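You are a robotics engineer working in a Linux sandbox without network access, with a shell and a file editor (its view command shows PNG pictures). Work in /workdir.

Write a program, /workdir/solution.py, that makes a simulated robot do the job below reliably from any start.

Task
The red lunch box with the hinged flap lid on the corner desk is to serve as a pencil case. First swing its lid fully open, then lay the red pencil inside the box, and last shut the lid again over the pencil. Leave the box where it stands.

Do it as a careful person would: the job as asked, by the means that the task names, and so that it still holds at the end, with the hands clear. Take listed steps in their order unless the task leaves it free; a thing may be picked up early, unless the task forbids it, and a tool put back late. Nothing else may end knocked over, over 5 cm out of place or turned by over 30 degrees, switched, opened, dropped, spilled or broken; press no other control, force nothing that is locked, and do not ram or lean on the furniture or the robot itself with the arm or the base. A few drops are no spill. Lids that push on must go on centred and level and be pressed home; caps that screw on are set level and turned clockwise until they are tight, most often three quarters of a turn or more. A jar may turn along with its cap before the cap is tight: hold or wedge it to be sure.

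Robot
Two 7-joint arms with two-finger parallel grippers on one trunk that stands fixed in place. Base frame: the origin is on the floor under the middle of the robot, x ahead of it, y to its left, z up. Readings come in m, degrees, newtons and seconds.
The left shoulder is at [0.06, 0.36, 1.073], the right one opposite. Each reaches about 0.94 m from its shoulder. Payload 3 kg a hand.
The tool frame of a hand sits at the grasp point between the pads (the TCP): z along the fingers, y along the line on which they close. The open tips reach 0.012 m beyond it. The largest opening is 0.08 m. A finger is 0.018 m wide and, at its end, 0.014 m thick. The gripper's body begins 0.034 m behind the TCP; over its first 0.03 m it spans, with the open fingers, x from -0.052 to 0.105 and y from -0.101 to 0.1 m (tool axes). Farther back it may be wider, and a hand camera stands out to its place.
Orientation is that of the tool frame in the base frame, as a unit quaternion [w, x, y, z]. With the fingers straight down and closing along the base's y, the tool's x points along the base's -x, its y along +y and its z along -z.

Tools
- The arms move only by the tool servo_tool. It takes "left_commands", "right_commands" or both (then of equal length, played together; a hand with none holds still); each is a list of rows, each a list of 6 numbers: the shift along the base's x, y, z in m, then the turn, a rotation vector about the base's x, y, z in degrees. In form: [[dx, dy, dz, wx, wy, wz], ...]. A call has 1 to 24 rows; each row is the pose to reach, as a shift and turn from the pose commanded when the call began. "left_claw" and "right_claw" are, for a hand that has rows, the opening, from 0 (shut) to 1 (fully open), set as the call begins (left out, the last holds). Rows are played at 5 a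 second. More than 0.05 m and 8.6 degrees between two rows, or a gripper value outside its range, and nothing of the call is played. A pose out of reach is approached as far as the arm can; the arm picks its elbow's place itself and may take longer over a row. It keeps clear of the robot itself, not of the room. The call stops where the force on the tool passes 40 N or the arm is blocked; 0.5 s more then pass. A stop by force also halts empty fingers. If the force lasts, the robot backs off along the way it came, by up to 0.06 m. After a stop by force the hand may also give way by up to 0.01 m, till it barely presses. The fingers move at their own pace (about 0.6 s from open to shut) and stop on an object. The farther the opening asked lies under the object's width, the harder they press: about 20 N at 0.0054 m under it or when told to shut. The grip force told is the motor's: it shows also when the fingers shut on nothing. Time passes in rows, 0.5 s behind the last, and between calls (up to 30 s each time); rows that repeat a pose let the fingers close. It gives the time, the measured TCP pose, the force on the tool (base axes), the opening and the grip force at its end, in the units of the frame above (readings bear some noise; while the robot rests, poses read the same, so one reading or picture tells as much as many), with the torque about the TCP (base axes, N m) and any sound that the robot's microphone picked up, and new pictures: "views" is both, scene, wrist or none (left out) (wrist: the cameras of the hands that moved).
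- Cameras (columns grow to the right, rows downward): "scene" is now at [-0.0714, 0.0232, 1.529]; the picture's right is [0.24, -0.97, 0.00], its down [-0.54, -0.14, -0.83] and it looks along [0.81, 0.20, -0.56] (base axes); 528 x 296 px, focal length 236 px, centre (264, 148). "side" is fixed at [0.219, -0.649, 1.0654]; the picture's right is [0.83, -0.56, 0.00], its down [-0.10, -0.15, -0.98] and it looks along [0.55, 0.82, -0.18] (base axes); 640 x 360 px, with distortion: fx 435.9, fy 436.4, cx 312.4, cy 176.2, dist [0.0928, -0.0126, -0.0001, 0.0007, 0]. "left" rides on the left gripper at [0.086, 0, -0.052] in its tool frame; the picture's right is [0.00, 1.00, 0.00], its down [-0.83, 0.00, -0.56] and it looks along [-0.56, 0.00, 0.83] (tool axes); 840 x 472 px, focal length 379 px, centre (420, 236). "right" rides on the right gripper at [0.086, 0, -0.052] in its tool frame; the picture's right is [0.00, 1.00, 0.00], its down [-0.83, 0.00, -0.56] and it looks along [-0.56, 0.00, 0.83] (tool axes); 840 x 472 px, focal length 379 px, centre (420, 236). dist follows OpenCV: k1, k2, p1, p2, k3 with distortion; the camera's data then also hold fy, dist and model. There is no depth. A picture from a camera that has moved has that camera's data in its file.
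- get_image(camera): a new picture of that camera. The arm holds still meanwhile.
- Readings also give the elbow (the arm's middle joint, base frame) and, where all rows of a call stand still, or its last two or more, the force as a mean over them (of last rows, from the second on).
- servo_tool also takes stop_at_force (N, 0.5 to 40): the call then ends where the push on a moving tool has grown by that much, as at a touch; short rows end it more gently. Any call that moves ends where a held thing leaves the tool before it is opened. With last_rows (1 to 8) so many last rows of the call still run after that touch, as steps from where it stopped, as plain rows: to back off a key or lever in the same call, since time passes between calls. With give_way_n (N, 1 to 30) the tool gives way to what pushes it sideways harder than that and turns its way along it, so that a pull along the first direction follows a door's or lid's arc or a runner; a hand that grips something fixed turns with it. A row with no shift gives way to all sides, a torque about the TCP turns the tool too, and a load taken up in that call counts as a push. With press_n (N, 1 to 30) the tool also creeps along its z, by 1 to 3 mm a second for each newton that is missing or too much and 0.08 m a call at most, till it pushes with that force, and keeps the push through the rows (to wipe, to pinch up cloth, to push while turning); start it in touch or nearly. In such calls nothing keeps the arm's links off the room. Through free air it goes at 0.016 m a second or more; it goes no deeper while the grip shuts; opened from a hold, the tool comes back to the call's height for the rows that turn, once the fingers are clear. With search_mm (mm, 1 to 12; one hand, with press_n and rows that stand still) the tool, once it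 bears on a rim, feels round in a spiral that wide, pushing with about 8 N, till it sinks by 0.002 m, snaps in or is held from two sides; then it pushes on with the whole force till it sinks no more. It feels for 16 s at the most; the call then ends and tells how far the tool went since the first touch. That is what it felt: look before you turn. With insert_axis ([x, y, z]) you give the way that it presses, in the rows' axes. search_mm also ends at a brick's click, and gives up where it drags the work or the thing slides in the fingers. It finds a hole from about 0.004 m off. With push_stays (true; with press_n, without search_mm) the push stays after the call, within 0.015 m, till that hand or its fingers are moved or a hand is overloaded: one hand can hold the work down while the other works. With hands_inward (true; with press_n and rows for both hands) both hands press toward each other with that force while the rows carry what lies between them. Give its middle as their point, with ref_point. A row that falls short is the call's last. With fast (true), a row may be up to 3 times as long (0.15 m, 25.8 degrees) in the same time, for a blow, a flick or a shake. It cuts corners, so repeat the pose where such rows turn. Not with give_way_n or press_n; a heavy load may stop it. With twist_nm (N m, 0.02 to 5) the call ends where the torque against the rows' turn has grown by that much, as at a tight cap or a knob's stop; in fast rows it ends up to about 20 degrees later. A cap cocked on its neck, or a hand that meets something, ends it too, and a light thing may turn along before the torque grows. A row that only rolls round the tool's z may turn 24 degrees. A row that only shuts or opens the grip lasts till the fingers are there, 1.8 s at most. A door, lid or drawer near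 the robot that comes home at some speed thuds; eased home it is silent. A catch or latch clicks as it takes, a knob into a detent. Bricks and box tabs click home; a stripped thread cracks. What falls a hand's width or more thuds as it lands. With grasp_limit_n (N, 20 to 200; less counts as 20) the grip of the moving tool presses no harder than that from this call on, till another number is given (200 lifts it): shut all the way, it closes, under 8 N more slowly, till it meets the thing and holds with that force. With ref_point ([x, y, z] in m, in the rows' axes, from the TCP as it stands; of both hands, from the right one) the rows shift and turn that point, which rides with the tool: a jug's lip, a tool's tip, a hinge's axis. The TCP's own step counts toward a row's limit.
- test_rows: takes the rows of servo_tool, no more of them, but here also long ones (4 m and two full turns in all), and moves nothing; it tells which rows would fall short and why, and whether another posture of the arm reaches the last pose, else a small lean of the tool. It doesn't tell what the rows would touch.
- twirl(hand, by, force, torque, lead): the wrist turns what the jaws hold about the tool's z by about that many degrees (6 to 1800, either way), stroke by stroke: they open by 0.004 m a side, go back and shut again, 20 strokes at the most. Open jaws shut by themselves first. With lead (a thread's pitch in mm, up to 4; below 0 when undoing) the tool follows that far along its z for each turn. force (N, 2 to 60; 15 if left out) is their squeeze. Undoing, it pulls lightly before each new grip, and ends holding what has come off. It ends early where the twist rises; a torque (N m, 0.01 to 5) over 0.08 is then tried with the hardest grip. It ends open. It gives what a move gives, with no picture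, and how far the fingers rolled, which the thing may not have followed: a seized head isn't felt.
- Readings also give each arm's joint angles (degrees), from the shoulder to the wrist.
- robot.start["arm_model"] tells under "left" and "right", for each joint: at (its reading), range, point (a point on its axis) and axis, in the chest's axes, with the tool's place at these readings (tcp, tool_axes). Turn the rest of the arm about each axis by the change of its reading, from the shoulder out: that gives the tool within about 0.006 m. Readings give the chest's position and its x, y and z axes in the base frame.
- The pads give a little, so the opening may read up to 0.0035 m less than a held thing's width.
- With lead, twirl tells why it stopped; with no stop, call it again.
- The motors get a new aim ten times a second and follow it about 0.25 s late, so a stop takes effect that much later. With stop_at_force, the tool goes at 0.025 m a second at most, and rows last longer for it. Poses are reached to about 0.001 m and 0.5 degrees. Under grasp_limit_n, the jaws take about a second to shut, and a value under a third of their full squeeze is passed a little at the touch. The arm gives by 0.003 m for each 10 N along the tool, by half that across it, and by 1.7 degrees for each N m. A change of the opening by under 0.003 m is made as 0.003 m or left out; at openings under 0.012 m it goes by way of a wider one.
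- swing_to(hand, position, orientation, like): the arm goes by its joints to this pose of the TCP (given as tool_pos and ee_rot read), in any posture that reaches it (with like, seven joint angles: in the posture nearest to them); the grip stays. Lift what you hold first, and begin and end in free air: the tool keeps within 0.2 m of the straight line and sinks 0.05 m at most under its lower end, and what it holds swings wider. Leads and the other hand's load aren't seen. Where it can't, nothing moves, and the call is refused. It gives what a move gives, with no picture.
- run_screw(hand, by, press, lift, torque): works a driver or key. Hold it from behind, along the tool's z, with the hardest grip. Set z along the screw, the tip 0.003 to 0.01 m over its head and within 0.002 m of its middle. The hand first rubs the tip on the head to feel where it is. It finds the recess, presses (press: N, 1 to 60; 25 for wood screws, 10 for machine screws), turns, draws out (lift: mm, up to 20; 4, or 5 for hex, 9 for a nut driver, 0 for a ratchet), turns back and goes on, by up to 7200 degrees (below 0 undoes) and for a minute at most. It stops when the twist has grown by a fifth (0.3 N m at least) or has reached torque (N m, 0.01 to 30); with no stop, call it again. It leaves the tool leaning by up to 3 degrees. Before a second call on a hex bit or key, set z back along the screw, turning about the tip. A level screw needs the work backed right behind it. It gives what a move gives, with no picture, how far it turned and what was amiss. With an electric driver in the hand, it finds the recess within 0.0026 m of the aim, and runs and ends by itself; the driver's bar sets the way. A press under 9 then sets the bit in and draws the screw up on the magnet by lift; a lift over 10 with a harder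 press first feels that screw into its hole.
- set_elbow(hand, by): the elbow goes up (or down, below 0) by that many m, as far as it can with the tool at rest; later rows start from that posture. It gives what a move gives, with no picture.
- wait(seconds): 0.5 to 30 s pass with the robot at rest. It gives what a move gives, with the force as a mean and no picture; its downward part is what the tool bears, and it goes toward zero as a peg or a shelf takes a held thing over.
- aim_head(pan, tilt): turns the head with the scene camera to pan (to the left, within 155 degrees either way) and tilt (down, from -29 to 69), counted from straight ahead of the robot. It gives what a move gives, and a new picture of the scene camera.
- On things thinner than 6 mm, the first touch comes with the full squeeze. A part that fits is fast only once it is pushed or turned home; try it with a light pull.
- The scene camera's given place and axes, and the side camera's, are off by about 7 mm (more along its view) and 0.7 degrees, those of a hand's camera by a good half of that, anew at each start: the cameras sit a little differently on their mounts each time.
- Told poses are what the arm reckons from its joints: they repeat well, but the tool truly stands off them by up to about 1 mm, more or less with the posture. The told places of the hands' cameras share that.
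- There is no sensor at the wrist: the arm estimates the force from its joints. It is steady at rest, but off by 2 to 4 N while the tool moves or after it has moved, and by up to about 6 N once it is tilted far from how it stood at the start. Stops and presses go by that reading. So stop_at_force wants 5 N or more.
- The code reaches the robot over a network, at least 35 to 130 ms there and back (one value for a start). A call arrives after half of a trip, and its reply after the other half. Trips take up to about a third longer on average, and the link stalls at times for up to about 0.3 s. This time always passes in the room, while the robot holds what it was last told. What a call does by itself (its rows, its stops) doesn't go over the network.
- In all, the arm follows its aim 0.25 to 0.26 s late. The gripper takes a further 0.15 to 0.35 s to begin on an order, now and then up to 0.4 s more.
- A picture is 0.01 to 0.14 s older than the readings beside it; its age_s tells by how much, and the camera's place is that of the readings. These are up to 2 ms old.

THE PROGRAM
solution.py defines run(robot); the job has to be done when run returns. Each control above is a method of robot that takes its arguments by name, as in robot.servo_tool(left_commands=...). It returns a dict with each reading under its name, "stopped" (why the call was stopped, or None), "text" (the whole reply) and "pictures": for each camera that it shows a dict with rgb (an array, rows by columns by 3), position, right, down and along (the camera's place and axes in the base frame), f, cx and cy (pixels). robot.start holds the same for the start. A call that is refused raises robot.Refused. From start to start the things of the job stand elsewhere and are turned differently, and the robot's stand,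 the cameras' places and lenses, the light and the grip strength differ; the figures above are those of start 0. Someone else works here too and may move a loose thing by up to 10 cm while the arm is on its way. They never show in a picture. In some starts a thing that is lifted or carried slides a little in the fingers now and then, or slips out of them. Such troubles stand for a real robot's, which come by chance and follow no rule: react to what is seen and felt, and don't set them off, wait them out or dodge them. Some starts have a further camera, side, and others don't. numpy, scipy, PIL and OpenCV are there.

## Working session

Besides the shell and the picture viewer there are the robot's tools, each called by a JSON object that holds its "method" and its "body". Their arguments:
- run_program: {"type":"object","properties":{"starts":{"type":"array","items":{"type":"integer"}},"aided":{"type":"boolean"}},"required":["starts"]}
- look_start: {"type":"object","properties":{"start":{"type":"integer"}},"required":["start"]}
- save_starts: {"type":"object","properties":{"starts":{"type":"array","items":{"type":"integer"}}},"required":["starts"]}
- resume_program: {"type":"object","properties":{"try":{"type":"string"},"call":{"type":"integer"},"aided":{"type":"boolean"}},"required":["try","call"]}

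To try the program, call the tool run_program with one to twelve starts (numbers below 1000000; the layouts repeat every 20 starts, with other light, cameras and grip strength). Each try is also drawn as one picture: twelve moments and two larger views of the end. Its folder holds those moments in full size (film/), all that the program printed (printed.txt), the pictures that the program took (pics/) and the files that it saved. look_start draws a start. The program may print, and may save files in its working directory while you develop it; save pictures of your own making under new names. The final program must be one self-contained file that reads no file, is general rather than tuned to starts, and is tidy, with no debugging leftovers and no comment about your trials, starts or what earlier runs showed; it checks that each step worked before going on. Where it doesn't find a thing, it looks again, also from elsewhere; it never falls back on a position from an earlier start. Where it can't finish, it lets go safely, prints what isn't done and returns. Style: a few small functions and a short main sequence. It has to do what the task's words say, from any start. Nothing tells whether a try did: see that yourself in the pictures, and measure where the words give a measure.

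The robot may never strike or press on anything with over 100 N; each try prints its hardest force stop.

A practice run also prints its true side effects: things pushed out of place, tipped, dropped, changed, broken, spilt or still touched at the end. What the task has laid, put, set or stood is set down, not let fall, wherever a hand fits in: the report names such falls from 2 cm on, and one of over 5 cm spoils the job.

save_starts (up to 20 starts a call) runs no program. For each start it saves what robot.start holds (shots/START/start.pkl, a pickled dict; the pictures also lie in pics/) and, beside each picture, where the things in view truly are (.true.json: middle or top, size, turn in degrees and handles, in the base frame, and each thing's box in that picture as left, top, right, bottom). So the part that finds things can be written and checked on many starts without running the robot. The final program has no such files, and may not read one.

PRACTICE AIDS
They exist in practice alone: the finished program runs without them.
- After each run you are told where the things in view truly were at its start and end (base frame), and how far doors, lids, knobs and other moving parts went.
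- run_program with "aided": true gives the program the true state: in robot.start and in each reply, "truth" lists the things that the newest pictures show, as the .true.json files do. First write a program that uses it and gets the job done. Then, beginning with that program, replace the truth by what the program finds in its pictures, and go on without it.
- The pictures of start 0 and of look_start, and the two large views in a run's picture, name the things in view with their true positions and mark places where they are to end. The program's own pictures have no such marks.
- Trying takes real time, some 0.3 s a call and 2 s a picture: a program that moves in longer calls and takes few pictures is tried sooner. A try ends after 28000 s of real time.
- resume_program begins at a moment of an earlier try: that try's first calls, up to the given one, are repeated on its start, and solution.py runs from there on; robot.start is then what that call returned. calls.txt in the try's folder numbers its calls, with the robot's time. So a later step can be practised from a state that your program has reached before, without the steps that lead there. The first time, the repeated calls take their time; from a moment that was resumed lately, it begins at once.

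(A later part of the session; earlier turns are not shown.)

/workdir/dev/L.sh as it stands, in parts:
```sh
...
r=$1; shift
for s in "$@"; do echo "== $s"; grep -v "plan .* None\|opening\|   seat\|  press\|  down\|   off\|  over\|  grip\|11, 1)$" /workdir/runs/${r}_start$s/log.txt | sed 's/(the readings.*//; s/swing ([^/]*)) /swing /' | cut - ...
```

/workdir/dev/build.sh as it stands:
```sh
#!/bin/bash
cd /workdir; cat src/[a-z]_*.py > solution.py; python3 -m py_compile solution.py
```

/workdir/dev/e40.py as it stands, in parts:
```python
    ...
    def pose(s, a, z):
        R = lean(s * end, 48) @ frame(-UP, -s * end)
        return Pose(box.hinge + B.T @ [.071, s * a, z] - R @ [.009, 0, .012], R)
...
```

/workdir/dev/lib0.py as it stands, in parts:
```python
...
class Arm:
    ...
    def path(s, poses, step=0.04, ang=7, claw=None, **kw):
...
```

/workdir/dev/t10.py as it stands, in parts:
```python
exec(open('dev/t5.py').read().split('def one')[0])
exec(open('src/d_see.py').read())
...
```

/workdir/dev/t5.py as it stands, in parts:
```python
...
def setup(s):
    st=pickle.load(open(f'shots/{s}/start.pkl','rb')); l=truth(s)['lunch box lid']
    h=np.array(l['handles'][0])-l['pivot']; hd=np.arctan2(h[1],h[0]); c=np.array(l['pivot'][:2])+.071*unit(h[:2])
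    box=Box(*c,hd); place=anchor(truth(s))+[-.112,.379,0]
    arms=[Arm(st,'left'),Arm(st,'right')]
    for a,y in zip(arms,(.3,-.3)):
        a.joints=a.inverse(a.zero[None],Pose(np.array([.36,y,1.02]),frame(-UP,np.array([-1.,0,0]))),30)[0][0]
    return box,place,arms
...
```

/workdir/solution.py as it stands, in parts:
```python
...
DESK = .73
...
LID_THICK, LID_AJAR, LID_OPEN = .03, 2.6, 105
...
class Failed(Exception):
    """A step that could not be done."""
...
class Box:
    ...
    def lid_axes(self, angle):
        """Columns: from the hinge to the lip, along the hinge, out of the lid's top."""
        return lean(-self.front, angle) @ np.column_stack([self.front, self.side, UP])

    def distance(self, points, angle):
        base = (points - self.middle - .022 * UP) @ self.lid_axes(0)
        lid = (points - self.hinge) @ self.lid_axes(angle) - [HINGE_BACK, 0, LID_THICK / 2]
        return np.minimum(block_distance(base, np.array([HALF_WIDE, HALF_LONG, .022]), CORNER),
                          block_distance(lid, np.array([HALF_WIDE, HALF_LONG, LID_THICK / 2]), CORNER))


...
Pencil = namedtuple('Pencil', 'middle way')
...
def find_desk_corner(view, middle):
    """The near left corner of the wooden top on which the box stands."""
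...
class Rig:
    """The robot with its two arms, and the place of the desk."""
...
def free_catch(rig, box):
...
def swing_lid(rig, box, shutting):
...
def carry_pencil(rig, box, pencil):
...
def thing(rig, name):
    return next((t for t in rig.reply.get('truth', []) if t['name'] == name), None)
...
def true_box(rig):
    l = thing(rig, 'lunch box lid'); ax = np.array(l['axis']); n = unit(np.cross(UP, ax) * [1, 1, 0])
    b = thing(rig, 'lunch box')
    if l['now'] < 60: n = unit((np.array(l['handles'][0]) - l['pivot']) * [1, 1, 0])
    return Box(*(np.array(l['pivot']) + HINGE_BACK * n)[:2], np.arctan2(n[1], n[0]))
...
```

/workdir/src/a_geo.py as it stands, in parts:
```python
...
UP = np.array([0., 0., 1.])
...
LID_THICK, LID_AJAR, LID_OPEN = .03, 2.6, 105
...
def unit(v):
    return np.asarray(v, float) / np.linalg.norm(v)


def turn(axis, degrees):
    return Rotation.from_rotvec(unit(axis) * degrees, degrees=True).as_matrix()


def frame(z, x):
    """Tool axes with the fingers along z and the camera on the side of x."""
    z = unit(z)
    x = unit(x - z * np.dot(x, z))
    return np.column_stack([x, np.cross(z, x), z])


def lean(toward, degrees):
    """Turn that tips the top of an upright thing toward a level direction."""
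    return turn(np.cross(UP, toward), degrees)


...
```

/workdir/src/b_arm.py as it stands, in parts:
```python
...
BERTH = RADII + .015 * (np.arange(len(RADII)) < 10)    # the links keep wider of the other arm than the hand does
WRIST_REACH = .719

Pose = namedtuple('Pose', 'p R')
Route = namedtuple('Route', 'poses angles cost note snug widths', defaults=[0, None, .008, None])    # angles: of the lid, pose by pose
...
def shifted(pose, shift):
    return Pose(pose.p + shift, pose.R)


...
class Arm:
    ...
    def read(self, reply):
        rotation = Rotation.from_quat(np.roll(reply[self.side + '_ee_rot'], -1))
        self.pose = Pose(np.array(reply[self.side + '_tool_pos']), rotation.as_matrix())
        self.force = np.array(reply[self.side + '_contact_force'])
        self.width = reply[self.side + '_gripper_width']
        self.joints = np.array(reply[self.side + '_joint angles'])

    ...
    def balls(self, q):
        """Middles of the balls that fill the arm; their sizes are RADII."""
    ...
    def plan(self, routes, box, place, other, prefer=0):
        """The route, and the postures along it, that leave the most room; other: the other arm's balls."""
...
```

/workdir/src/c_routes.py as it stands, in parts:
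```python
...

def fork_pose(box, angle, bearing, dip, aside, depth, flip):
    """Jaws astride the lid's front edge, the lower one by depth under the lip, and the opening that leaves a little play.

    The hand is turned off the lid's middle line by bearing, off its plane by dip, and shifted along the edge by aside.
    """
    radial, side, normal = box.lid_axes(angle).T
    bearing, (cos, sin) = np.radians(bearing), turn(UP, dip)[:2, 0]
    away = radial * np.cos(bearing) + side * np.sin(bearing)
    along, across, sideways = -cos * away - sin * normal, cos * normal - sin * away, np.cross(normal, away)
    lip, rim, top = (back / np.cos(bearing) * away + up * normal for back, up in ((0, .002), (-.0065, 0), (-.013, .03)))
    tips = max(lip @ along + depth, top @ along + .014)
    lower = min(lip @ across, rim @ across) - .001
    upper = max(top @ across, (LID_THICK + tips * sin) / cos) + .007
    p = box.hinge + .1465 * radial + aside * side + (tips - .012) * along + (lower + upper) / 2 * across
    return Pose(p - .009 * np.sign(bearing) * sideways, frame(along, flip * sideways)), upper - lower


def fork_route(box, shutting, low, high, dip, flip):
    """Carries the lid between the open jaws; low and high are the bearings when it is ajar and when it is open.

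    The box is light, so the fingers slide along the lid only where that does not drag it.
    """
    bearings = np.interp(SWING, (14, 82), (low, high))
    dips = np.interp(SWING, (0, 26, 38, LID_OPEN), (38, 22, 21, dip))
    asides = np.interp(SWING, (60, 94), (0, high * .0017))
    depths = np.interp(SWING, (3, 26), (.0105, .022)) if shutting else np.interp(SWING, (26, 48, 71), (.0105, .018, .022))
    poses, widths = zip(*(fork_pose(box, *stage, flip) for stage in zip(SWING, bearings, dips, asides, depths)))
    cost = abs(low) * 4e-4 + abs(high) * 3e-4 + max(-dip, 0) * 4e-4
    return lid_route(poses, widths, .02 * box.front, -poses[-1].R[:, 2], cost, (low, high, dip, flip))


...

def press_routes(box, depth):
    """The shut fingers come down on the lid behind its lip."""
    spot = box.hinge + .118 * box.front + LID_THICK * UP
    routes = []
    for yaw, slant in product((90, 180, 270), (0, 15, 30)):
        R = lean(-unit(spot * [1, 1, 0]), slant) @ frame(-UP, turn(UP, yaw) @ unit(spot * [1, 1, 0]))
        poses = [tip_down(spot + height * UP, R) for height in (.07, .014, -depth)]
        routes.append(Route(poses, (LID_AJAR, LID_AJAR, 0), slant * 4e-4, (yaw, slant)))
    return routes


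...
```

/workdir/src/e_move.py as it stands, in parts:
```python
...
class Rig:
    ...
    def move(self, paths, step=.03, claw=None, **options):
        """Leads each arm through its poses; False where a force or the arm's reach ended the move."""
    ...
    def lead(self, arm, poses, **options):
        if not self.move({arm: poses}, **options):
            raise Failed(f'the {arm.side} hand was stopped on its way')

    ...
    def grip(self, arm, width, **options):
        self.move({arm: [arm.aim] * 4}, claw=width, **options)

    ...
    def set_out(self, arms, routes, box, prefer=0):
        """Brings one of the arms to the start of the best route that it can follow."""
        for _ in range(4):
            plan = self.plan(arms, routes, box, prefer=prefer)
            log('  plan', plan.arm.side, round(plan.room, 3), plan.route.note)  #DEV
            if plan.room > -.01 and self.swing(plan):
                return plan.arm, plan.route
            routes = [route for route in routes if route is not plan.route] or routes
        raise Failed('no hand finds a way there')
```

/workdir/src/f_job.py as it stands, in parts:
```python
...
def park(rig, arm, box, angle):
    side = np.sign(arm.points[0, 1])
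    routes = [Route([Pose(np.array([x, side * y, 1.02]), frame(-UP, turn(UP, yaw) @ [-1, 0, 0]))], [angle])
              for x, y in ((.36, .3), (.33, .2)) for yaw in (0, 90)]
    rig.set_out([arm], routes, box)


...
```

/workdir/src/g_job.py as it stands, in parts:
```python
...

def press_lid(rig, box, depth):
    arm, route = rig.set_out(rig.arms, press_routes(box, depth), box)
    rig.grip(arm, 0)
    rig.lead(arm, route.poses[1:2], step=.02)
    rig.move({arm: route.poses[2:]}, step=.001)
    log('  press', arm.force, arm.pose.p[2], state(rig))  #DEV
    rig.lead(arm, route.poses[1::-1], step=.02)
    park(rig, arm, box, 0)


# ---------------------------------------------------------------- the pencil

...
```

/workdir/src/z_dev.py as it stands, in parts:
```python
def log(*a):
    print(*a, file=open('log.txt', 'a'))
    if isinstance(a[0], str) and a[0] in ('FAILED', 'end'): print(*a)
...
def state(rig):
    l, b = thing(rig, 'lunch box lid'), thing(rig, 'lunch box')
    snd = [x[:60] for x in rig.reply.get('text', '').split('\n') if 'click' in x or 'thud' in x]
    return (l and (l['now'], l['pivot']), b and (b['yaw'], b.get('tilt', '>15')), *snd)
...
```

```bash
cd /workdir; python3 - <<'E'
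import re
p='src/c_routes.py'; s=open(p).read()
s=s.replace("""    tips = max(lip @ along + depth, top @ along + .014)
    lower = min(lip @ across, rim @ across) - .001
    upper = max(top @ across, (LID_THICK + tips * sin) / cos) + .007
""","""    tips = max(lip @ along + depth, top @ along + .014)
    lower = min(lip @ across, rim @ across, (inside + tips * sin) / cos) - .001
    upper = max(top @ across, (LID_THICK + tips * sin) / cos) + .007 * min(1, 1 + sin)
""")
s=s.replace("def fork_pose(box, angle, bearing, dip, aside, depth, flip):","def fork_pose(box, angle, bearing, dip, aside, depth, inside, flip):")
s=s.replace("fork_pose(box, *stage, flip)","fork_pose(box, *stage, .016 if shutting else .028, flip)")
s=s.replace("def press_routes(box, depth):","def press_routes(box):").replace("spot = box.hinge + .118 * box.front","spot = box.hinge + .105 * box.front").replace("(.07, .014, -depth)","(.07, .014, -.003)")
s+='''

def view_routes(target, distance, yaws, angle):
    """Poses from which a hand's camera looks at the target, from the robot's side turned by one of the yaws."""
    toward, routes = unit(target * [1, 1, 0]), []
    for yaw, slant in product(yaws, (0, 12, 24)):
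        R = lean(-toward, slant) @ frame(-UP, turn(UP, yaw) @ -toward)
        p = target - R @ (CAMERA + distance * unit([-.66, 0, .75]))
        routes.append(Route([Pose(p, R)], [angle], slant * 3e-4 + abs(yaw - yaws[0]) * 3e-4, (yaw, slant)))
    return routes
'''
open(p,'w').write(s)
p='src/b_arm.py'; s=open(p).read()
s=s.replace("WRIST_REACH = .719\n","WRIST_REACH = .719\nCAMERA = np.array([.086, 0, -.052])\n")
open(p,'w').write(s)
p='src/e_move.py'; s=open(p).read()
s=s.replace("plan.room > -.01 and","plan.room > -.02 and")
open(p,'w').write(s)
p='src/g_job.py'; s=open(p).read()
a=s.index("def press_lid"); b=s.index("# ---------------------------------------------------------------- the pencil")
s=s[:a]+'''def press_lid(rig, box):
    arm, route = rig.set_out(rig.arms, press_routes(box), box)
    rig.grip(arm, 0)
    rig.lead(arm, route.poses[1:2], step=.02)
    idle = arm.force[2]
    for depth in np.arange(0, .02, .003):
        rig.move({arm: [shifted(route.poses[2], -depth * UP)]}, step=.001)
        log('  press', depth, arm.force, arm.pose.p[2], state(rig))  #DEV
        if 'click' in rig.reply['text'] or arm.force[2] - idle > 27:
            break
    rig.lead(arm, route.poses[1::-1], step=.02)
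    park(rig, arm, box, 0)


'''+s[b:]
open(p,'w').write(s)
E
cat > dev/t11.py <<'E'
exec(open('dev/t5.py').read().split('def one')[0])
def one(s):
    box,place,arms=setup(s); res=[]
    for ang,h,d in ((0,.04,.3),(105,.08,.38)):
      for yaws in ((0,),(80,60,40),(-80,-60,-40)):
        r=''
        for A,B in (arms,arms[::-1]):
            ob=B.balls(B.joints[None])[0]
            f=A.plan(view_routes(box.middle+h*UP,d,yaws,ang),box,place,ob)
            r+=f'{A.side[0]}{f.room*1e3:.0f}{f.route.note} '.replace(', ',',')
        res.append(r)
    return f'{s} '+'| '.join(res)
from multiprocessing import Pool
for r in Pool(2).map(one,range(20)): print(r)
E
python3 dev/t11.py
```

```text
0 l30(0,0) r30(0,0) | l30(40,12) r30(80,0) | l30(-80,12) r30(-80,0) | l30(0,0) r30(0,0) | l25(40,12) r30(80,0) | l30(-80,12) r30(-80,12) 
1 l30(0,12) r30(0,0) | l30(40,24) r30(80,0) | l30(-80,24) r30(-80,24) | l30(0,12) r30(0,0) | l26(60,24) r30(80,0) | l30(-80,12) r30(-80,24) 
2 l30(0,0) r30(0,0) | l30(60,12) r30(80,0) | l30(-80,0) r30(-80,0) | l30(0,0) r30(0,0) | l27(60,12) r30(80,0) | l30(-80,0) r30(-80,12) 
3 l30(0,0) r30(0,0) | l30(80,24) r30(80,0) | l30(-80,0) r30(-80,12) | l30(0,0) r30(0,0) | l30(60,12) r30(80,0) | l30(-80,0) r30(-80,12) 
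4 l30(0,12) r30(0,0) | l27(60,24) r30(80,0) | l30(-80,12) r28(-80,0) | l30(0,0) r30(0,0) | l22(40,12) r30(80,0) | l30(-80,12) r30(-80,12) 
5 l30(0,0) r30(0,0) | l30(80,0) r30(80,0) | l30(-80,0) r30(-80,0) | l30(0,0) r30(0,0) | l30(80,0) r30(80,0) | l30(-80,0) r30(-60,0) 
6 l30(0,0) r30(0,0) | l29(60,0) r30(80,0) | l30(-80,0) r30(-80,0) | l30(0,0) r30(0,0) | l15(60,0) r30(80,0) | l30(-80,0) r30(-80,0) 
7 l30(0,0) r30(0,0) | l30(80,12) r30(80,0) | l30(-80,0) r30(-80,0) | l30(0,0) r30(0,0) | l30(40,0) r30(80,0) | l30(-80,0) r30(-80,12) 
8 l30(0,12) r30(0,0) | l30(60,24) r30(80,0) | l30(-80,12) r30(-80,12) | l30(0,0) r30(0,0) | l30(40,12) r30(80,0) | l30(-80,12) r30(-80,12) 
9 l30(0,0) r30(0,0) | l30(80,12) r30(80,0) | l30(-80,0) r30(-80,0) | l30(0,0) r30(0,0) | l27(60,0) r30(80,0) | l30(-80,0) r30(-80,12) 
10 l30(0,12) r30(0,0) | l30(40,12) r30(80,0) | l30(-80,12) r30(-80,0) | l30(0,0) r30(0,0) | l7(40,12) r30(80,0) | l30(-80,12) r30(-80,12) 
11 l30(0,0) r30(0,0) | l30(60,0) r30(80,0) | l30(-80,0) r30(-80,0) | l30(0,0) r30(0,0) | l30(40,0) r30(80,0) | l30(-80,0) r30(-80,0) 
12 l29(0,24) r26(0,0) | l-33(40,24) r25(80,0) | l28(-80,12) r30(-80,0) | l29(0,24) r26(0,0) | l-49(40,24) r25(80,0) | l29(-80,12) r30(-80,0) 
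13 l30(0,0) r30(0,0) | l23(80,24) r30(80,0) | l30(-80,12) r30(-80,0) | l30(0,0) r30(0,0) | l29(40,12) r30(80,0) | l30(-80,12) r30(-80,12) 
14 l30(0,0) r30(0,0) | l30(80,12) r30(80,0) | l30(-80,0) r30(-80,0) | l30(0,0) r30(0,0) | l25(80,12) r30(80,0) | l30(-80,0) r30(-80,12) 
15 l30(0,0) r30(0,0) | l30(40,0) r30(80,0) | l30(-80,0) r30(-80,0) | l30(0,0) r30(0,0) | l30(40,0) r30(80,0) | l30(-80,0) r30(-80,0) 
16 l30(0,0) r30(0,0) | l30(80,0) r30(80,0) | l30(-80,0) r30(-80,12) | l30(0,0) r30(0,0) | l30(80,12) r30(80,0) | l30(-80,0) r28(-80,12) 
17 l30(0,0) r30(0,0) | l30(80,24) r30(80,12) | l30(-80,12) r30(-80,24) | l30(0,0) r30(0,0) | l30(60,24) r30(80,0) | l30(-80,12) r29(-80,24) 
18 l30(0,12) r30(0,0) | l27(40,12) r30(80,0) | l30(-80,12) r30(-80,0) | l30(0,0) r30(0,0) | l-2(40,12) r30(80,0) | l30(-80,12) r30(-80,12) 
19 l30(0,0) r30(0,0) | l26(80,12) r30(80,0) | l30(-80,0) r30(-80,0) | l30(0,0) r30(0,0) | l30(40,0) r30(80,0) | l30(-80,0) r30(-80,0) 
```

```bash
cd /workdir; cat > dev/e52.py <<'E'
def true_pencil(rig):
    p = thing(rig, 'pencil'); return Pencil(np.array(p['centre']), turn(UP, p['yaw']) @ [1, 0, 0])
import pickle
DATA = []
def snap(rig, cam, tag):
    r = rig.robot.get_image(camera=cam); v = dict(r['pictures'][cam]); v['rgb'] = cv2.imencode('.png', v['rgb'])[1]
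    DATA.append(dict(tag=tag, cam=cam, view=v, truth=r.get('truth'), move_truth=rig.reply.get('truth'), tools={a.side: (a.pose.p, a.pose.R, a.width) for a in rig.arms}))
    pickle.dump(DATA, open('data.pkl', 'wb'))
def survey(rig, tag, angle):
    box = true_box(rig); h, d = (.08, .38) if angle > 50 else (.04, .3)
    rig.grip(rig.arms[1], .08)
    for yaws in ((-80, -60, -40), (0,), (80, 60, 40)):
        rig.set_out(rig.arms[1:], view_routes(box.middle + h * UP, d, yaws, angle), box)
        snap(rig, 'right', tag)
    park(rig, rig.arms[1], box, angle)
def run(robot):
    rig = Rig(robot); box = true_box(rig); p = true_pencil(rig)
    rig.corner = find_desk_corner(robot.start['pictures']['scene'], box.middle)
    try:
        for arm in rig.arms: park(rig, arm, box, 0)
        rig.read(robot.aim_head(pan=0, tilt=45)); snap(rig, 'scene', 'start')
        survey(rig, 'shut', 0)
        for i in range(3):
            free_catch(rig, true_box(rig))
            if state(rig)[0][0] > 1.5: break
        survey(rig, 'ajar', 0)
        swing_lid(rig, true_box(rig), False)
        if state(rig)[0][0] < 100: raise Failed('lid')
        survey(rig, 'open', 105)
        snap(rig, 'scene', 'open')
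        rig.set_out(rig.arms[:1], view_routes(np.r_[p.middle[:2], DESK], .36, (0, -40), 105), true_box(rig)); snap(rig, 'left', 'pencil'); park(rig, rig.arms[0], true_box(rig), 105)
        for i in range(3):
            b = true_box(rig); p = true_pencil(rig) if thing(rig, 'pencil') else p
            log('pencil', np.round((p.middle - b.middle) @ b.lid_axes(0) * 1e3))
            if b.distance(p.middle, LID_OPEN) < 0: break
            carry_pencil(rig, b, p)
        survey(rig, 'filled', 105)
        swing_lid(rig, true_box(rig), True)
        press_lid(rig, true_box(rig))
    except Failed as f: log('FAILED', f)
    log('end', state(rig), np.round((true_box(rig).pose - box.pose) * [1e3, 1e3, 57]))
E
bash dev/build.sh; cat dev/e52.py >> solution.py
```

```text
(no output)
```

{"method": "run_program", "body": {"starts": [20,22,24,26,28,30,34,39], "aided": true}}

```text
start 20: the program ran to its end; ended at 254 s after 146 calls; force stops 0; side effects: none; picture: runs/072_start20/film.png
truly, at the start (base frame, m): lunch box lid middle [0.753, -0.151, 0.797], turned to -0.0 degrees (shut 0.0, open 105.0); pencil middle [0.686, 0.051, 0.734], turned -30.0 degrees; circuit sketch middle [0.657, 0.114, 0.73], its own corners [[0.549, 0.132, 0.73], [0.631, 0.008, 0.73], [0.764, 0.096, 0.73], [0.683, 0.22, 0.73]], 100% lying open; mug cover middle [0.915, 0.129, 0.834], turned 0.0 degrees; memory card box middle [0.769, 0.281, 0.741], turned 20.0 degrees; coaster middle [0.769, 0.281, 0.732], turned 0.0 degrees; mug middle [0.897, 0.132, 0.773], turned 170.0 degrees; test wire middle [0.884, 0.134, 0.731]
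truly, at the end (base frame, m): lunch box lid middle [0.749, -0.14, 0.797], turned to -0.0 degrees (shut 0.0, open 105.0); pencil middle [0.75, -0.166, 0.738], turned 1.0 degrees; lunch box top [0.749, -0.137, 0.734], turned 1.0 degrees; circuit sketch middle [0.657, 0.114, 0.73], its own corners [[0.549, 0.132, 0.73], [0.631, 0.008, 0.73], [0.764, 0.096, 0.73], [0.683, 0.22, 0.73]], 100% lying open
truly, parts that move: lunch box lid turns from 0 (shut) to 105 (open) degrees: -0 at the start, -0 to 105 on the way, -0 at the end; office chair seat turns from 0 (shut) to 360 (open) degrees: -0 at the start, -0 to -0 on the way, -0 at the end
end ((-0.0, [0.748, -0.066, 0.775]), (1.0, '>15')) [-4. 11. -2.]

start 22: the program ran to its end; ended at 352 s after 212 calls; force stops 4, the hardest at 40 N; side effects: none; picture: runs/072_start22/film.png
truly, at the start (base frame, m): lunch box lid middle [0.753, -0.111, 0.797], turned to -0.0 degrees (shut 0.0, open 105.0); pencil middle [0.744, 0.097, 0.734], turned 57.0 degrees; circuit sketch middle [0.707, 0.114, 0.73], its own corners [[0.599, 0.132, 0.73], [0.681, 0.008, 0.73], [0.814, 0.096, 0.73], [0.733, 0.22, 0.73]], 100% lying open
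truly, at the end (base frame, m): lunch box lid middle [0.724, -0.119, 0.797], turned to -0.0 degrees (shut 0.0, open 105.0); pencil middle [0.706, -0.153, 0.738], turned 161.0 degrees; lunch box top [0.724, -0.117, 0.734], turned -19.0 degrees
truly, parts that move: lunch box lid turns from 0 (shut) to 105 (open) degrees: -0 at the start, -0 to 105 on the way, -0 at the end; office chair seat turns from 0 (shut) to 360 (open) degrees: -0 at the start, -0 to -0 on the way, -0 at the end
end ((-0.0, [0.747, -0.05, 0.775]), (-19.0, '>15')) [-30.  -9.  -3.]

start 24: the program ran to its end; ended at 115 s after 73 calls; force stops 1, the hardest at 40 N; side effects: lunch box lid is still touched; picture: runs/072_start24/film.png
truly, at the start (base frame, m): lunch box lid middle [0.786, -0.193, 0.797], turned to -0.0 degrees (shut 0.0, open 105.0); pencil middle [0.761, 0.075, 0.734], turned 92.0 degrees; circuit sketch middle [0.707, 0.064, 0.73], its own corners [[0.599, 0.082, 0.73], [0.681, -0.042, 0.73], [0.814, 0.046, 0.73], [0.733, 0.17, 0.731]], 100% lying open; memory card box middle [0.819, 0.231, 0.741], turned 20.0 degrees
truly, at the end (base frame, m): lunch box lid middle [0.912, -0.169, 0.845], turned to 96.4 degrees (shut 0.0, open 105.0); pencil middle [0.761, 0.075, 0.734], turned 92.0 degrees; lunch box middle [0.811, -0.187, 0.752], turned -80.0 degrees; pen middle [0.971, -0.3, 0.734], turned 0.0 degrees; timing sketch middle [0.767, -0.167, 0.73], its own corners [[0.742, -0.319, 0.73], [0.894, -0.254, 0.73], [0.793, -0.015, 0.73], [0.641, -0.079, 0.731]], 100% lying open; mug cover middle [0.965, 0.079, 0.834], turned 0.0 degrees; mug middle [0.947, 0.082, 0.773], turned 170.0 degrees; test wire middle [0.934, 0.084, 0.731]; circuit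 sketch middle [0.707, 0.064, 0.73], its own corners [[0.599, 0.082, 0.73], [0.681, -0.042, 0.73], [0.814, 0.046, 0.73], [0.733, 0.17, 0.731]], 100% lying open; keyboard middle [1.275, -0.084, 0.741], turned 0.0 degrees; fleece wrap middle [0.87, -0.561, 0.79], its own corners [[1.167, -0.641, 0.765], [0.685, -0.287, 0.658], [0.789, -0.547, 0.42], [1.068, -0.683, 0.594]], 17% lying open; memory card box middle [0.819, 0.231, 0.741], turned 20.0 degrees; coaster middle [0.819, 0.231, 0.732], turned 0.0 degrees
truly, parts that move: lunch box lid turns from 0 (shut) to 105 (open) degrees: -0 at the start, -0 to 96.4 on the way, 96.4 at the end
FAILED the right hand was stopped on its way
end ((96.3, [0.881, -0.174, 0.775]), (-80.0, 0)) [22.  6. -3.]

start 26: the program ran to its end; ended at 247 s after 154 calls; force stops 1, the hardest at 40 N; side effects: none; picture: runs/072_start26/film.png
truly, at the start (base frame, m): lunch box lid middle [0.635, -0.111, 0.797], turned to -0.0 degrees (shut 0.0, open 105.0); pencil middle [0.602, 0.185, 0.734], turned 76.0 degrees; circuit sketch middle [0.607, 0.114, 0.73], its own corners [[0.499, 0.132, 0.73], [0.581, 0.008, 0.73], [0.714, 0.096, 0.73], [0.633, 0.22, 0.73]], 100% lying open; lunch box middle [0.638, -0.112, 0.752], turned -104.0 degrees; timing sketch middle [0.662, -0.118, 0.73], its own corners [[0.641, -0.271, 0.73], [0.791, -0.202, 0.73], [0.682, 0.034, 0.73], [0.533, -0.035, 0.731]], 100% lying open; fleece wrap middle [0.77, -0.511, 0.79], its own corners [[1.067, -0.591, 0.765], [0.585, -0.237, 0.658], [0.689, -0.497, 0.42], [0.968, -0.633, 0.594]], 17% lying open; memory card box middle [0.719, 0.281, 0.741], turned 20.0 degrees; coaster middle [0.719, 0.281, 0.732], turned 0.0 degrees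; mug cover middle [0.865, 0.129, 0.834], turned 0.0 degrees
truly, at the end (base frame, m): lunch box lid middle [0.651, -0.124, 0.797], turned to -0.0 degrees (shut 0.0, open 105.0); pencil middle [0.623, -0.118, 0.738], turned 78.0 degrees; lunch box top [0.654, -0.124, 0.734], turned -102.0 degrees; circuit sketch middle [0.607, 0.114, 0.73], its own corners [[0.499, 0.132, 0.73], [0.581, 0.008, 0.73], [0.714, 0.096, 0.73], [0.633, 0.22, 0.73]], 100% lying open; lunch box middle [0.654, -0.124, 0.752], turned -102.0 degrees; timing sketch middle [0.658, -0.116, 0.73], its own corners [[0.639, -0.269, 0.73], [0.788, -0.199, 0.73], [0.678, 0.036, 0.73], [0.529, -0.034, 0.731]], 100% lying open
truly, parts that move: lunch box lid turns from 0 (shut) to 105 (open) degrees: -0 at the start, -0 to 105 on the way, -0 at the end; office chair seat turns from 0 (shut) to 360 (open) degrees: -0 at the start, -0 to -0 on the way, -0 at the end
end ((-0.0, [0.723, -0.139, 0.775]), (-102.0, '>15')) [ 15. -12.   2.]

start 28: the program ran to its end; ended at 300 s after 172 calls; force stops 1, the hardest at 40 N; side effects: none; picture: runs/072_start28/film.png
truly, at the start (base frame, m): lunch box lid middle [0.804, -0.136, 0.797], turned to -0.0 degrees (shut 0.0, open 105.0); pencil middle [0.783, 0.069, 0.734], turned 47.0 degrees; circuit sketch middle [0.757, 0.114, 0.73], its own corners [[0.649, 0.132, 0.73], [0.731, 0.008, 0.73], [0.864, 0.096, 0.73], [0.783, 0.22, 0.73]], 100% lying open
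truly, at the end (base frame, m): lunch box lid middle [0.817, -0.149, 0.797], turned to -0.0 degrees (shut 0.0, open 105.0); pencil middle [0.81, -0.144, 0.738], turned 26.0 degrees; lunch box top [0.819, -0.15, 0.734], turned -124.0 degrees
truly, parts that move: lunch box lid turns from 0 (shut) to 105 (open) degrees: -0 at the start, -0 to 105 on the way, -0 at the end; office chair seat turns from 0 (shut) to 360 (open) degrees: -0 at the start, -0 to -0 on the way, -0 at the end
end ((-0.0, [0.878, -0.191, 0.775]), (-124.0, '>15')) [ 13. -14.  -1.]

start 30: the program ran to its end; ended at 248 s after 146 calls; force stops 0; side effects: none; picture: runs/072_start30/film.png
truly, at the start (base frame, m): lunch box lid middle [0.765, -0.197, 0.797], turned to -0.0 degrees (shut 0.0, open 105.0); pencil middle [0.764, 0.098, 0.734], turned -139.0 degrees
truly, at the end (base frame, m): lunch box lid middle [0.76, -0.199, 0.797], turned to -0.0 degrees (shut 0.0, open 105.0); pencil middle [0.767, -0.193, 0.738], turned 106.0 degrees; lunch box top [0.758, -0.201, 0.734], turned 136.0 degrees
truly, parts that move: lunch box lid turns from 0 (shut) to 105 (open) degrees: -0 at the start, -0 to 105 on the way, -0 at the end; office chair seat turns from 0 (shut) to 360 (open) degrees: -0 at the start, -0 to -0 on the way, -0 at the end
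end ((-0.0, [0.709, -0.252, 0.775]), (136.0, '>15')) [-4. -3.  1.]

start 34: the program ran to its end; ended at 276 s after 155 calls; force stops 1, the hardest at 40 N; side effects: none; picture: runs/072_start34/film.png
truly, at the start (base frame, m): lunch box lid middle [0.716, -0.044, 0.797], turned to -0.0 degrees (shut 0.0, open 105.0); pencil middle [0.709, 0.283, 0.734], turned -49.0 degrees; circuit sketch middle [0.707, 0.214, 0.73], its own corners [[0.599, 0.232, 0.73], [0.681, 0.108, 0.73], [0.814, 0.196, 0.73], [0.733, 0.32, 0.73]], 100% lying open; lunch box middle [0.715, -0.046, 0.752], turned 150.0 degrees
truly, at the end (base frame, m): lunch box lid middle [0.715, -0.045, 0.797], turned to -0.0 degrees (shut 0.0, open 105.0); pencil middle [0.727, -0.02, 0.738], turned -27.0 degrees; lunch box top [0.714, -0.047, 0.734], turned 153.0 degrees
truly, parts that move: lunch box lid turns from 0 (shut) to 105 (open) degrees: -0 at the start, -0 to 105 on the way, -0 at the end
end ((-0.0, [0.682, -0.11, 0.775]), (153.0, '>15')) [-1. -1.  2.]

start 39: the program ran to its end; ended at 265 s after 153 calls; force stops 1, the hardest at 40 N; side effects: none; picture: runs/072_start39/film.png
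truly, at the start (base frame, m): lunch box lid middle [0.695, -0.105, 0.797], turned to -0.0 degrees (shut 0.0, open 105.0); pencil middle [0.551, 0.116, 0.734], turned -130.0 degrees; circuit sketch middle [0.607, 0.164, 0.73], its own corners [[0.499, 0.182, 0.73], [0.581, 0.058, 0.73], [0.714, 0.146, 0.73], [0.633, 0.27, 0.73]], 100% lying open; memory card box middle [0.719, 0.331, 0.741], turned 20.0 degrees; coaster middle [0.719, 0.331, 0.732], turned 0.0 degrees; mug cover middle [0.865, 0.179, 0.834], turned 0.0 degrees; mug middle [0.847, 0.182, 0.773], turned 170.0 degrees; test wire middle [0.834, 0.184, 0.731]; silver first monitor middle [0.975, 0.389, 1.245], turned to 0.0 degrees (shut 0.0, open 25.0); fleece wrap middle [0.77, -0.461, 0.79], its own corners [[1.067, -0.541, 0.765], [0.585, -0.187, 0.658], [0.689, -0.447, 0.42], [0.968, -0.583, 0.594]], 17% lying open
truly, at the end (base frame, m): lunch box lid middle [0.72, -0.099, 0.797], turned to -0.0 degrees (shut 0.0, open 105.0); pencil middle [0.686, -0.096, 0.738], turned -95.0 degrees; lunch box top [0.723, -0.099, 0.734], turned -95.0 degrees; circuit sketch middle [0.607, 0.164, 0.73], its own corners [[0.499, 0.182, 0.73], [0.581, 0.058, 0.73], [0.714, 0.146, 0.73], [0.633, 0.27, 0.73]], 100% lying open
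truly, parts that move: lunch box lid turns from 0 (shut) to 105 (open) degrees: -0 at the start, -0 to 105 on the way, -0 at the end; silver first monitor turns from 0 (shut) to 25 (open) degrees: 0 at the start, 0 to 0 on the way, 0 at the end; office chair seat turns from 0 (shut) to 360 (open) degrees: -0 at the start, -0 to -0 on the way, -0 at the end
end ((-0.0, [0.794, -0.105, 0.775]), (-95.0, '>15')) [25.  6. -3.]
```

```bash
cd /workdir; for s in 22 24 26 28 39; do echo "== $s"; grep -v "plan \|opening\|   off\|  over\|  grip\|  down" runs/072_start$s/log.txt | sed 's/(the readings.*//; s/swing ([^/]*)) /swing /' | cut -c1-230; done
cat > dev/load.py <<'E'
import pickle,glob,cv2,numpy as np
def load(run):
    D=pickle.load(open(f'/workdir/runs/{run}/data.pkl','rb'))
    for d in D:
        d['view']['rgb']=cv2.imdecode(d['view']['rgb'],1)
        for k in ('position','right','down','along'): d['view'][k]=np.array(d['view'][k])
    return D
E
python3 - <<'E'
import sys; sys.path.insert(0,'/workdir/dev')
from load import *
D=load('072_start26')
print([d['tag'] for d in D], D[1]['view'].keys()); print(D[1]['truth'][:2])
ims=[cv2.resize(d['view']['rgb'],(630,354),interpolation=cv2.INTER_AREA) for d in D if d['cam']=='right']
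cv2.imwrite('/workdir/dev/m.jpg',np.vstack([np.hstack(ims[i:i+3]) for i in (0,3,6,9)])[...,::-1])
E
```

```text
== 22
   seat [0.3 0.1 0.5] [-0.3 -0.4 -0.3] 0.0594 ((-0.0, [0.776, -0.039, 0.776]), (-17.0, 1))
   !! stopped in row 2 (left hand): the force on the tool passed its limit at 40 N 
    0,-1/-0/0/-0.0 9,2/0/1/0.0 13,6/2/1/0.0 19,13/6/0/0.1 24,14/8/0/0.1 26,18/11/2/0.1 27,19/14/3/0.1 27,19/14/4/0.1 29,21/15/7/0.2 28,19/14/7/0.2 0.058 ((0.0, [0.779, -0.049, 0.774]), (-19.0, 4))
   seat [0.4 0.4 0.5] [-0.5 -0.5  0.1] 0.0596 ((-0.0, [0.756, -0.053, 0.776]), (-18.0, 1))
   !! stopped in row 2 (left hand): the force on the tool passed its limit at 40 N 
    3,3/0/1/-0.0 8,2/2/1/-0.0 12,7/2/0/0.0 19,11/5/-0/0.1 23,16/9/1/0.1 26,19/12/2/0.1 25,19/15/3/0.1 27,20/15/5/0.1 27,20/16/6/0.1 26,19/17/7/0.2 0.0592 ((0.0, [0.758, -0.063, 0.775]), (-20.0, 3))
   seat [ 0.2 -0.3  0.6] [ 0.  -0.5 -0.1] 0.0592 ((-0.0, [0.743, -0.056, 0.776]), (-18.0, 1))
   !! stopped in row 1 (left hand): the force on the tool passed its limit at 40 N 
    1,-0/1/1/-0.0 7,2/1/1/0.0 14,7/3/0/0.0 18,12/7/-0/0.1 23,15/11/1/0.1 25,17/15/3/0.1 27,17/15/3/0.1 28,18/16/4/0.1 26,17/16/5/0.1 28,18/17/8/0.1 28,20/17/9/0.2 0.0598 ((5.5, [0.747, -0.064, 0.775]), (-20.0, 0))
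  swing 47/12/-5,0 44/23/-5,0 44/34/-5,-0 44/45/-5,0 44/56/-5,0 44/67/-5,0 41/83/-5,0 41/95/-5,0 41/105/-3,1 ((105.0, [0.742, -0.056, 0.775]), (-18.0, 0))
pencil [-217.  -46.    4.]
pencil [26. -8.  8.]
  swing 40/97/1,0 40/86/2,-0 43/75/2,-1 43/60/2,-1 46/48/2,-1 46/37/1,-1 46/25/0,-1 49/14/0,-2 49/3/0,-2 ((2.6, [0.741, -0.056, 0.775]), (-19.0, '>15'))
  press 0.0 [ 1.4  3.6 12.3] 0.8211 ((2.0, [0.742, -0.054, 0.775]), (-19.0, '>15'))
  press 0.003 [ 2.1  4.6 15.7] 0.8205 ((1.8, [0.743, -0.053, 0.775]), (-19.0, '>15'))
   !! stopped in row 4 (right hand): the force on the tool passed its limit at 40 N 
  press 0.006 [-0.8 -0.2  0.4] 0.817 ((-0.0, [0.747, -0.05, 0.775]), (-19.0, '>15'), 'heard: click')
end ((-0.0, [0.747, -0.05, 0.775]), (-19.0, '>15')) [-30.  -9.  -3.]
== 24
   seat [ 0.2 -0.3  0.2] [-0.7 -0.2 -0.1] 0.059 ((0.0, [0.86, -0.176, 0.776]), (-78.0, 1))
   !! stopped in row 3 (left hand): the force on the tool passed its limit at 40 N 
    1,-1/-0/0/0.0 6,1/0/0/0.0 11,4/3/-0/0.1 15,6/-4/2/1.6 23,14/-0/4/2.5 24,15/-3/3/2.2 25,15/-3/3/2.1 25,16/-2/4/2.3 0.058 ((2.4, [0.865, -0.184, 0.775]), (-80.0, 0))
   !! stopped in row 4 (right hand): the held thing left the tool; the commanded pose is now the measured one []
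FAILED the right hand was stopped on its way
end ((96.3, [0.881, -0.174, 0.775]), (-80.0, 0)) [22.  6. -3.]
== 26
   seat [-0.7 -0.   0.5] [ 0.5 -0.   0. ] 0.0604 ((-0.0, [0.709, -0.128, 0.775]), (-103.0, 0))
    0,1/-0/1/-0.0 6,-0/-2/-0/-0.0 12,8/2/-0/0.0 18,14/4/-0/0.0 21,17/9/-0/0.1 25,16/8/2/0.1 26,17/11/3/0.1 27,19/12/3/0.1 26,20/12/5/0.1 27,20/13/7/0.1 28,21/14/9/0.2 29,20/13/10/0.1 27,6/-2/17/6.0 0.062 ((6.0, [0.711, -0.129, 0.7
  swing 47/12/-5,-0 44/22/-10,-1 44/32/-10,-1 44/44/-10,-0 41/55/-10,-1 38/67/-10,-0 38/81/-10,-0 35/92/-10,-0 35/103/-10,-1 ((105.0, [0.72, -0.136, 0.775]), (-102.0, 0))
pencil [ 114. -287.    4.]
pencil [27. -0.  8.]
  swing 37/97/1,-1 37/86/3,1 40/75/3,-0 40/60/3,-0 44/49/3,0 47/37/2,-0 47/25/2,0 50/14/1,0 50/3/1,-0 ((2.6, [0.719, -0.136, 0.775]), (-103.0, '>15'))
  press 0.0 [ 2.5 -0.9 11.5] 0.8207 ((1.9, [0.722, -0.137, 0.775]), (-103.0, '>15'))
   !! stopped in row 4 (left hand): the force on the tool passed its limit at 40 N 
  press 0.003 [0.5 3.  1.6] 0.817 ((-0.0, [0.723, -0.139, 0.775]), (-101.0, '>15'), 'heard: click')
end ((-0.0, [0.723, -0.139, 0.775]), (-102.0, '>15')) [ 15. -12.   2.]
== 28
   seat [-0.3  0.3 -0.4] [ 0.4 -0.4  0.1] 0.059 ((-0.0, [0.866, -0.177, 0.776]), (-122.0, 1))
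   !! stopped in row 3 (right hand): the force on the tool passed its limit at 40 N 
    3,-2/0/-0/-0.0 8,-0/-0/-1/0.0 11,5/4/-1/0.1 17,10/6/-1/0.5 20,12/7/0/0.8 0.0578 ((0.0, [0.872, -0.169, 0.777]), (-120.0, 1))
   seat [ 0.2 -0.4  0.9] [ 0.7 -0.5  0.3] 0.0592 ((-0.0, [0.865, -0.182, 0.776]), (-123.0, 1))
    4,1/-0/1/-0.0 7,0/-3/1/-0.0 12,5/2/-1/-0.0 16,8/4/-2/0.0 21,15/7/-1/0.2 22,15/7/2/1.4 25,18/8/3/1.7 26,17/8/3/1.9 26,18/7/7/3.4 0.06 ((3.4, [0.868, -0.18, 0.775]), (-122.0, 0))
  swing 47/12/-4,0 44/22/-9,-3 44/33/-9,-3 41/45/-9,-3 41/56/-9,-3 37/67/-9,-3 34/81/-9,-3 30/92/-9,-3 26/105/-5,-3 ((105.0, [0.872, -0.187, 0.775]), (-125.0, 0))
pencil [ 149. -158.    4.]
pencil [12.  0.  8.]
  swing 29/96/1,-1 34/86/2,-1 37/75/2,-1 40/60/2,-1 43/48/2,-1 46/37/1,-1 46/25/-1,-1 49/13/-2,1 49/3/-4,1 ((2.6, [0.875, -0.189, 0.775]), (-124.0, '>15'))
  press 0.0 [ 1.7 -1.8  6.8] 0.8167 ((-0.0, [0.878, -0.191, 0.775]), (-125.0, '>15'), 'heard: click')
end ((-0.0, [0.878, -0.191, 0.775]), (-124.0, '>15')) [ 13. -14.  -1.]
== 39
   seat [-0.  -0.3 -0.4] [-0.3  0.   0.1] 0.0596 ((-0.0, [0.771, -0.109, 0.775]), (-93.0, 0))
    -2,-2/0/-0/-0.0 5,-1/0/-0/0.0 10,5/6/-1/0.0 15,11/8/-1/0.1 19,13/10/1/0.1 24,15/11/3/0.1 23,15/9/4/0.1 26,18/8/5/0.1 27,19/8/5/0.1 27,19/11/7/0.2 26,18/1/14/4.5 0.062 ((4.5, [0.777, -0.106, 0.778]), (-93.0, 2))
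  swing 47/12/-3,-0 44/23/-7,-4 44/34/-7,-4 44/44/-7,-4 41/56/-7,-4 38/68/-7,-3 38/82/-7,-3 35/94/-7,-3 32/105/-7,-4 ((105.0, [0.785, -0.103, 0.775]), (-96.0, 0))
pencil [ 184. -194.    4.]
pencil [29.  0.  8.]
  swing 36/97/1,-1 36/85/2,-1 39/74/2,-1 42/59/2,-1 42/48/1,-1 46/37/2,-1 46/25/1,-0 49/13/-0,1 49/3/-0,1 ((2.6, [0.785, -0.103, 0.775]), (-95.0, '>15'))
  press 0.0 [ 0.3  0.3 10.1] 0.8201 ((2.0, [0.787, -0.103, 0.775]), (-95.0, '>15'))
  press 0.003 [ 0.7 -0.5 13.4] 0.8193 ((1.8, [0.788, -0.103, 0.775]), (-95.0, '>15'))
   !! stopped in row 4 (left hand): the force on the tool passed its limit at 40 N 
  press 0.006 [-2.4  1.   1.6] 0.8161 ((-0.0, [0.789, -0.104, 0.775]), (-95.0, '>15'), 'heard: click')
end ((-0.0, [0.794, -0.105, 0.775]), (-95.0, '>15')) [25.  6. -3.]
['start', 'shut', 'shut', 'shut', 'ajar', 'ajar', 'ajar', 'open', 'open', 'open', 'open', 'pencil', 'filled', 'filled', 'filled'] dict_keys(['position', 'right', 'down', 'along', 'f', 'cx', 'cy', 'age_s', 'rgb'])
[{'name': 'lunch box lid', 'centre': [0.635, -0.111, 0.797], 'handles': [[0.568, -0.094, 0.781]], 'moves': 'turns', 'axis': [0.25, 0.97, 0.0], 'pivot': [0.707, -0.13, 0.775], 'now': -0.0, 'shut_open': [0.0, 105.0]}, {'name': 'pencil', 'centre': [0.602, 0.185, 0.734], 'size': [0.142, 0.008, 0.007], 'yaw': 76.0, 'tilt': 0, 'foot_top_z': [0.73, 0.738]}]
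```

View /workdir/dev/m.jpg

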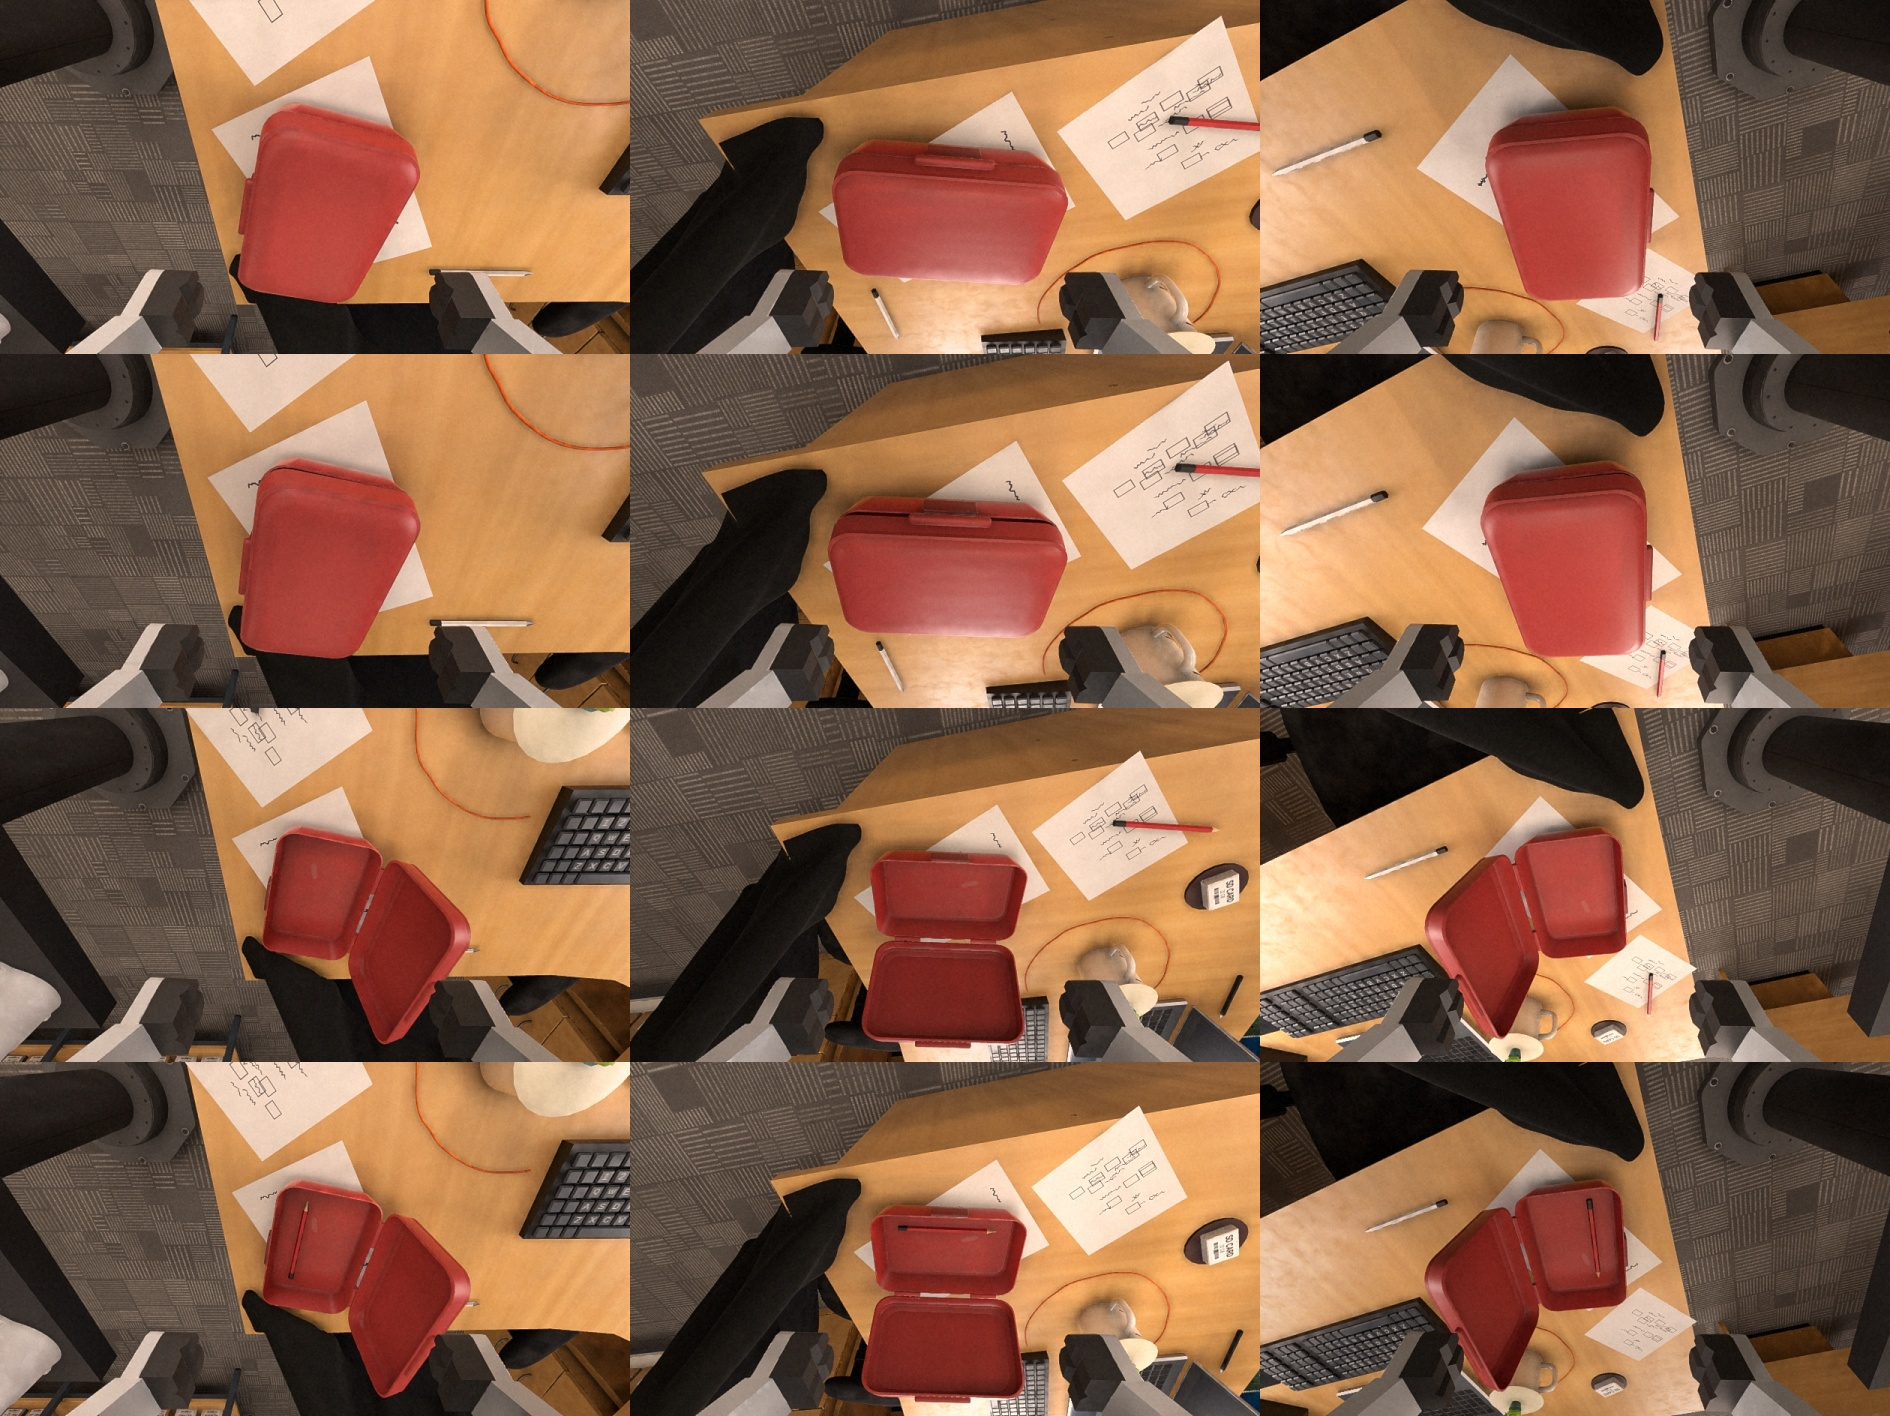

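```bash
cd /workdir; cat > dev/v1.py <<'E'
import sys; sys.path.insert(0,'/workdir/dev')
from load import *
def redness(rgb):
    r,g,b=cv2.split(cv2.GaussianBlur(rgb.astype(np.float32),(0,0),.7))
    return (r-2*g+b)/(r+25)
ims=[]
for s,i in ((20,2),(22,1),(24,3),(28,2),(30,1),(34,3),(39,2),(34,8),(30,13)):
    d=load(f'072_start{s}')[i]; rgb=d['view']['rgb'].copy(); m=(redness(rgb)>.22).astype(np.uint8)
    rgb[cv2.morphologyEx(m,cv2.MORPH_GRADIENT,np.ones((2,2),np.uint8))>0]=(0,255,255)
    ims.append(rgb[:,120:720])
cv2.imwrite('/workdir/dev/m.jpg',np.vstack([np.hstack(ims[i:i+3]) for i in (0,3,6)])[...,::-1])
E
python3 dev/v1.py
```

```text
(no output)
```

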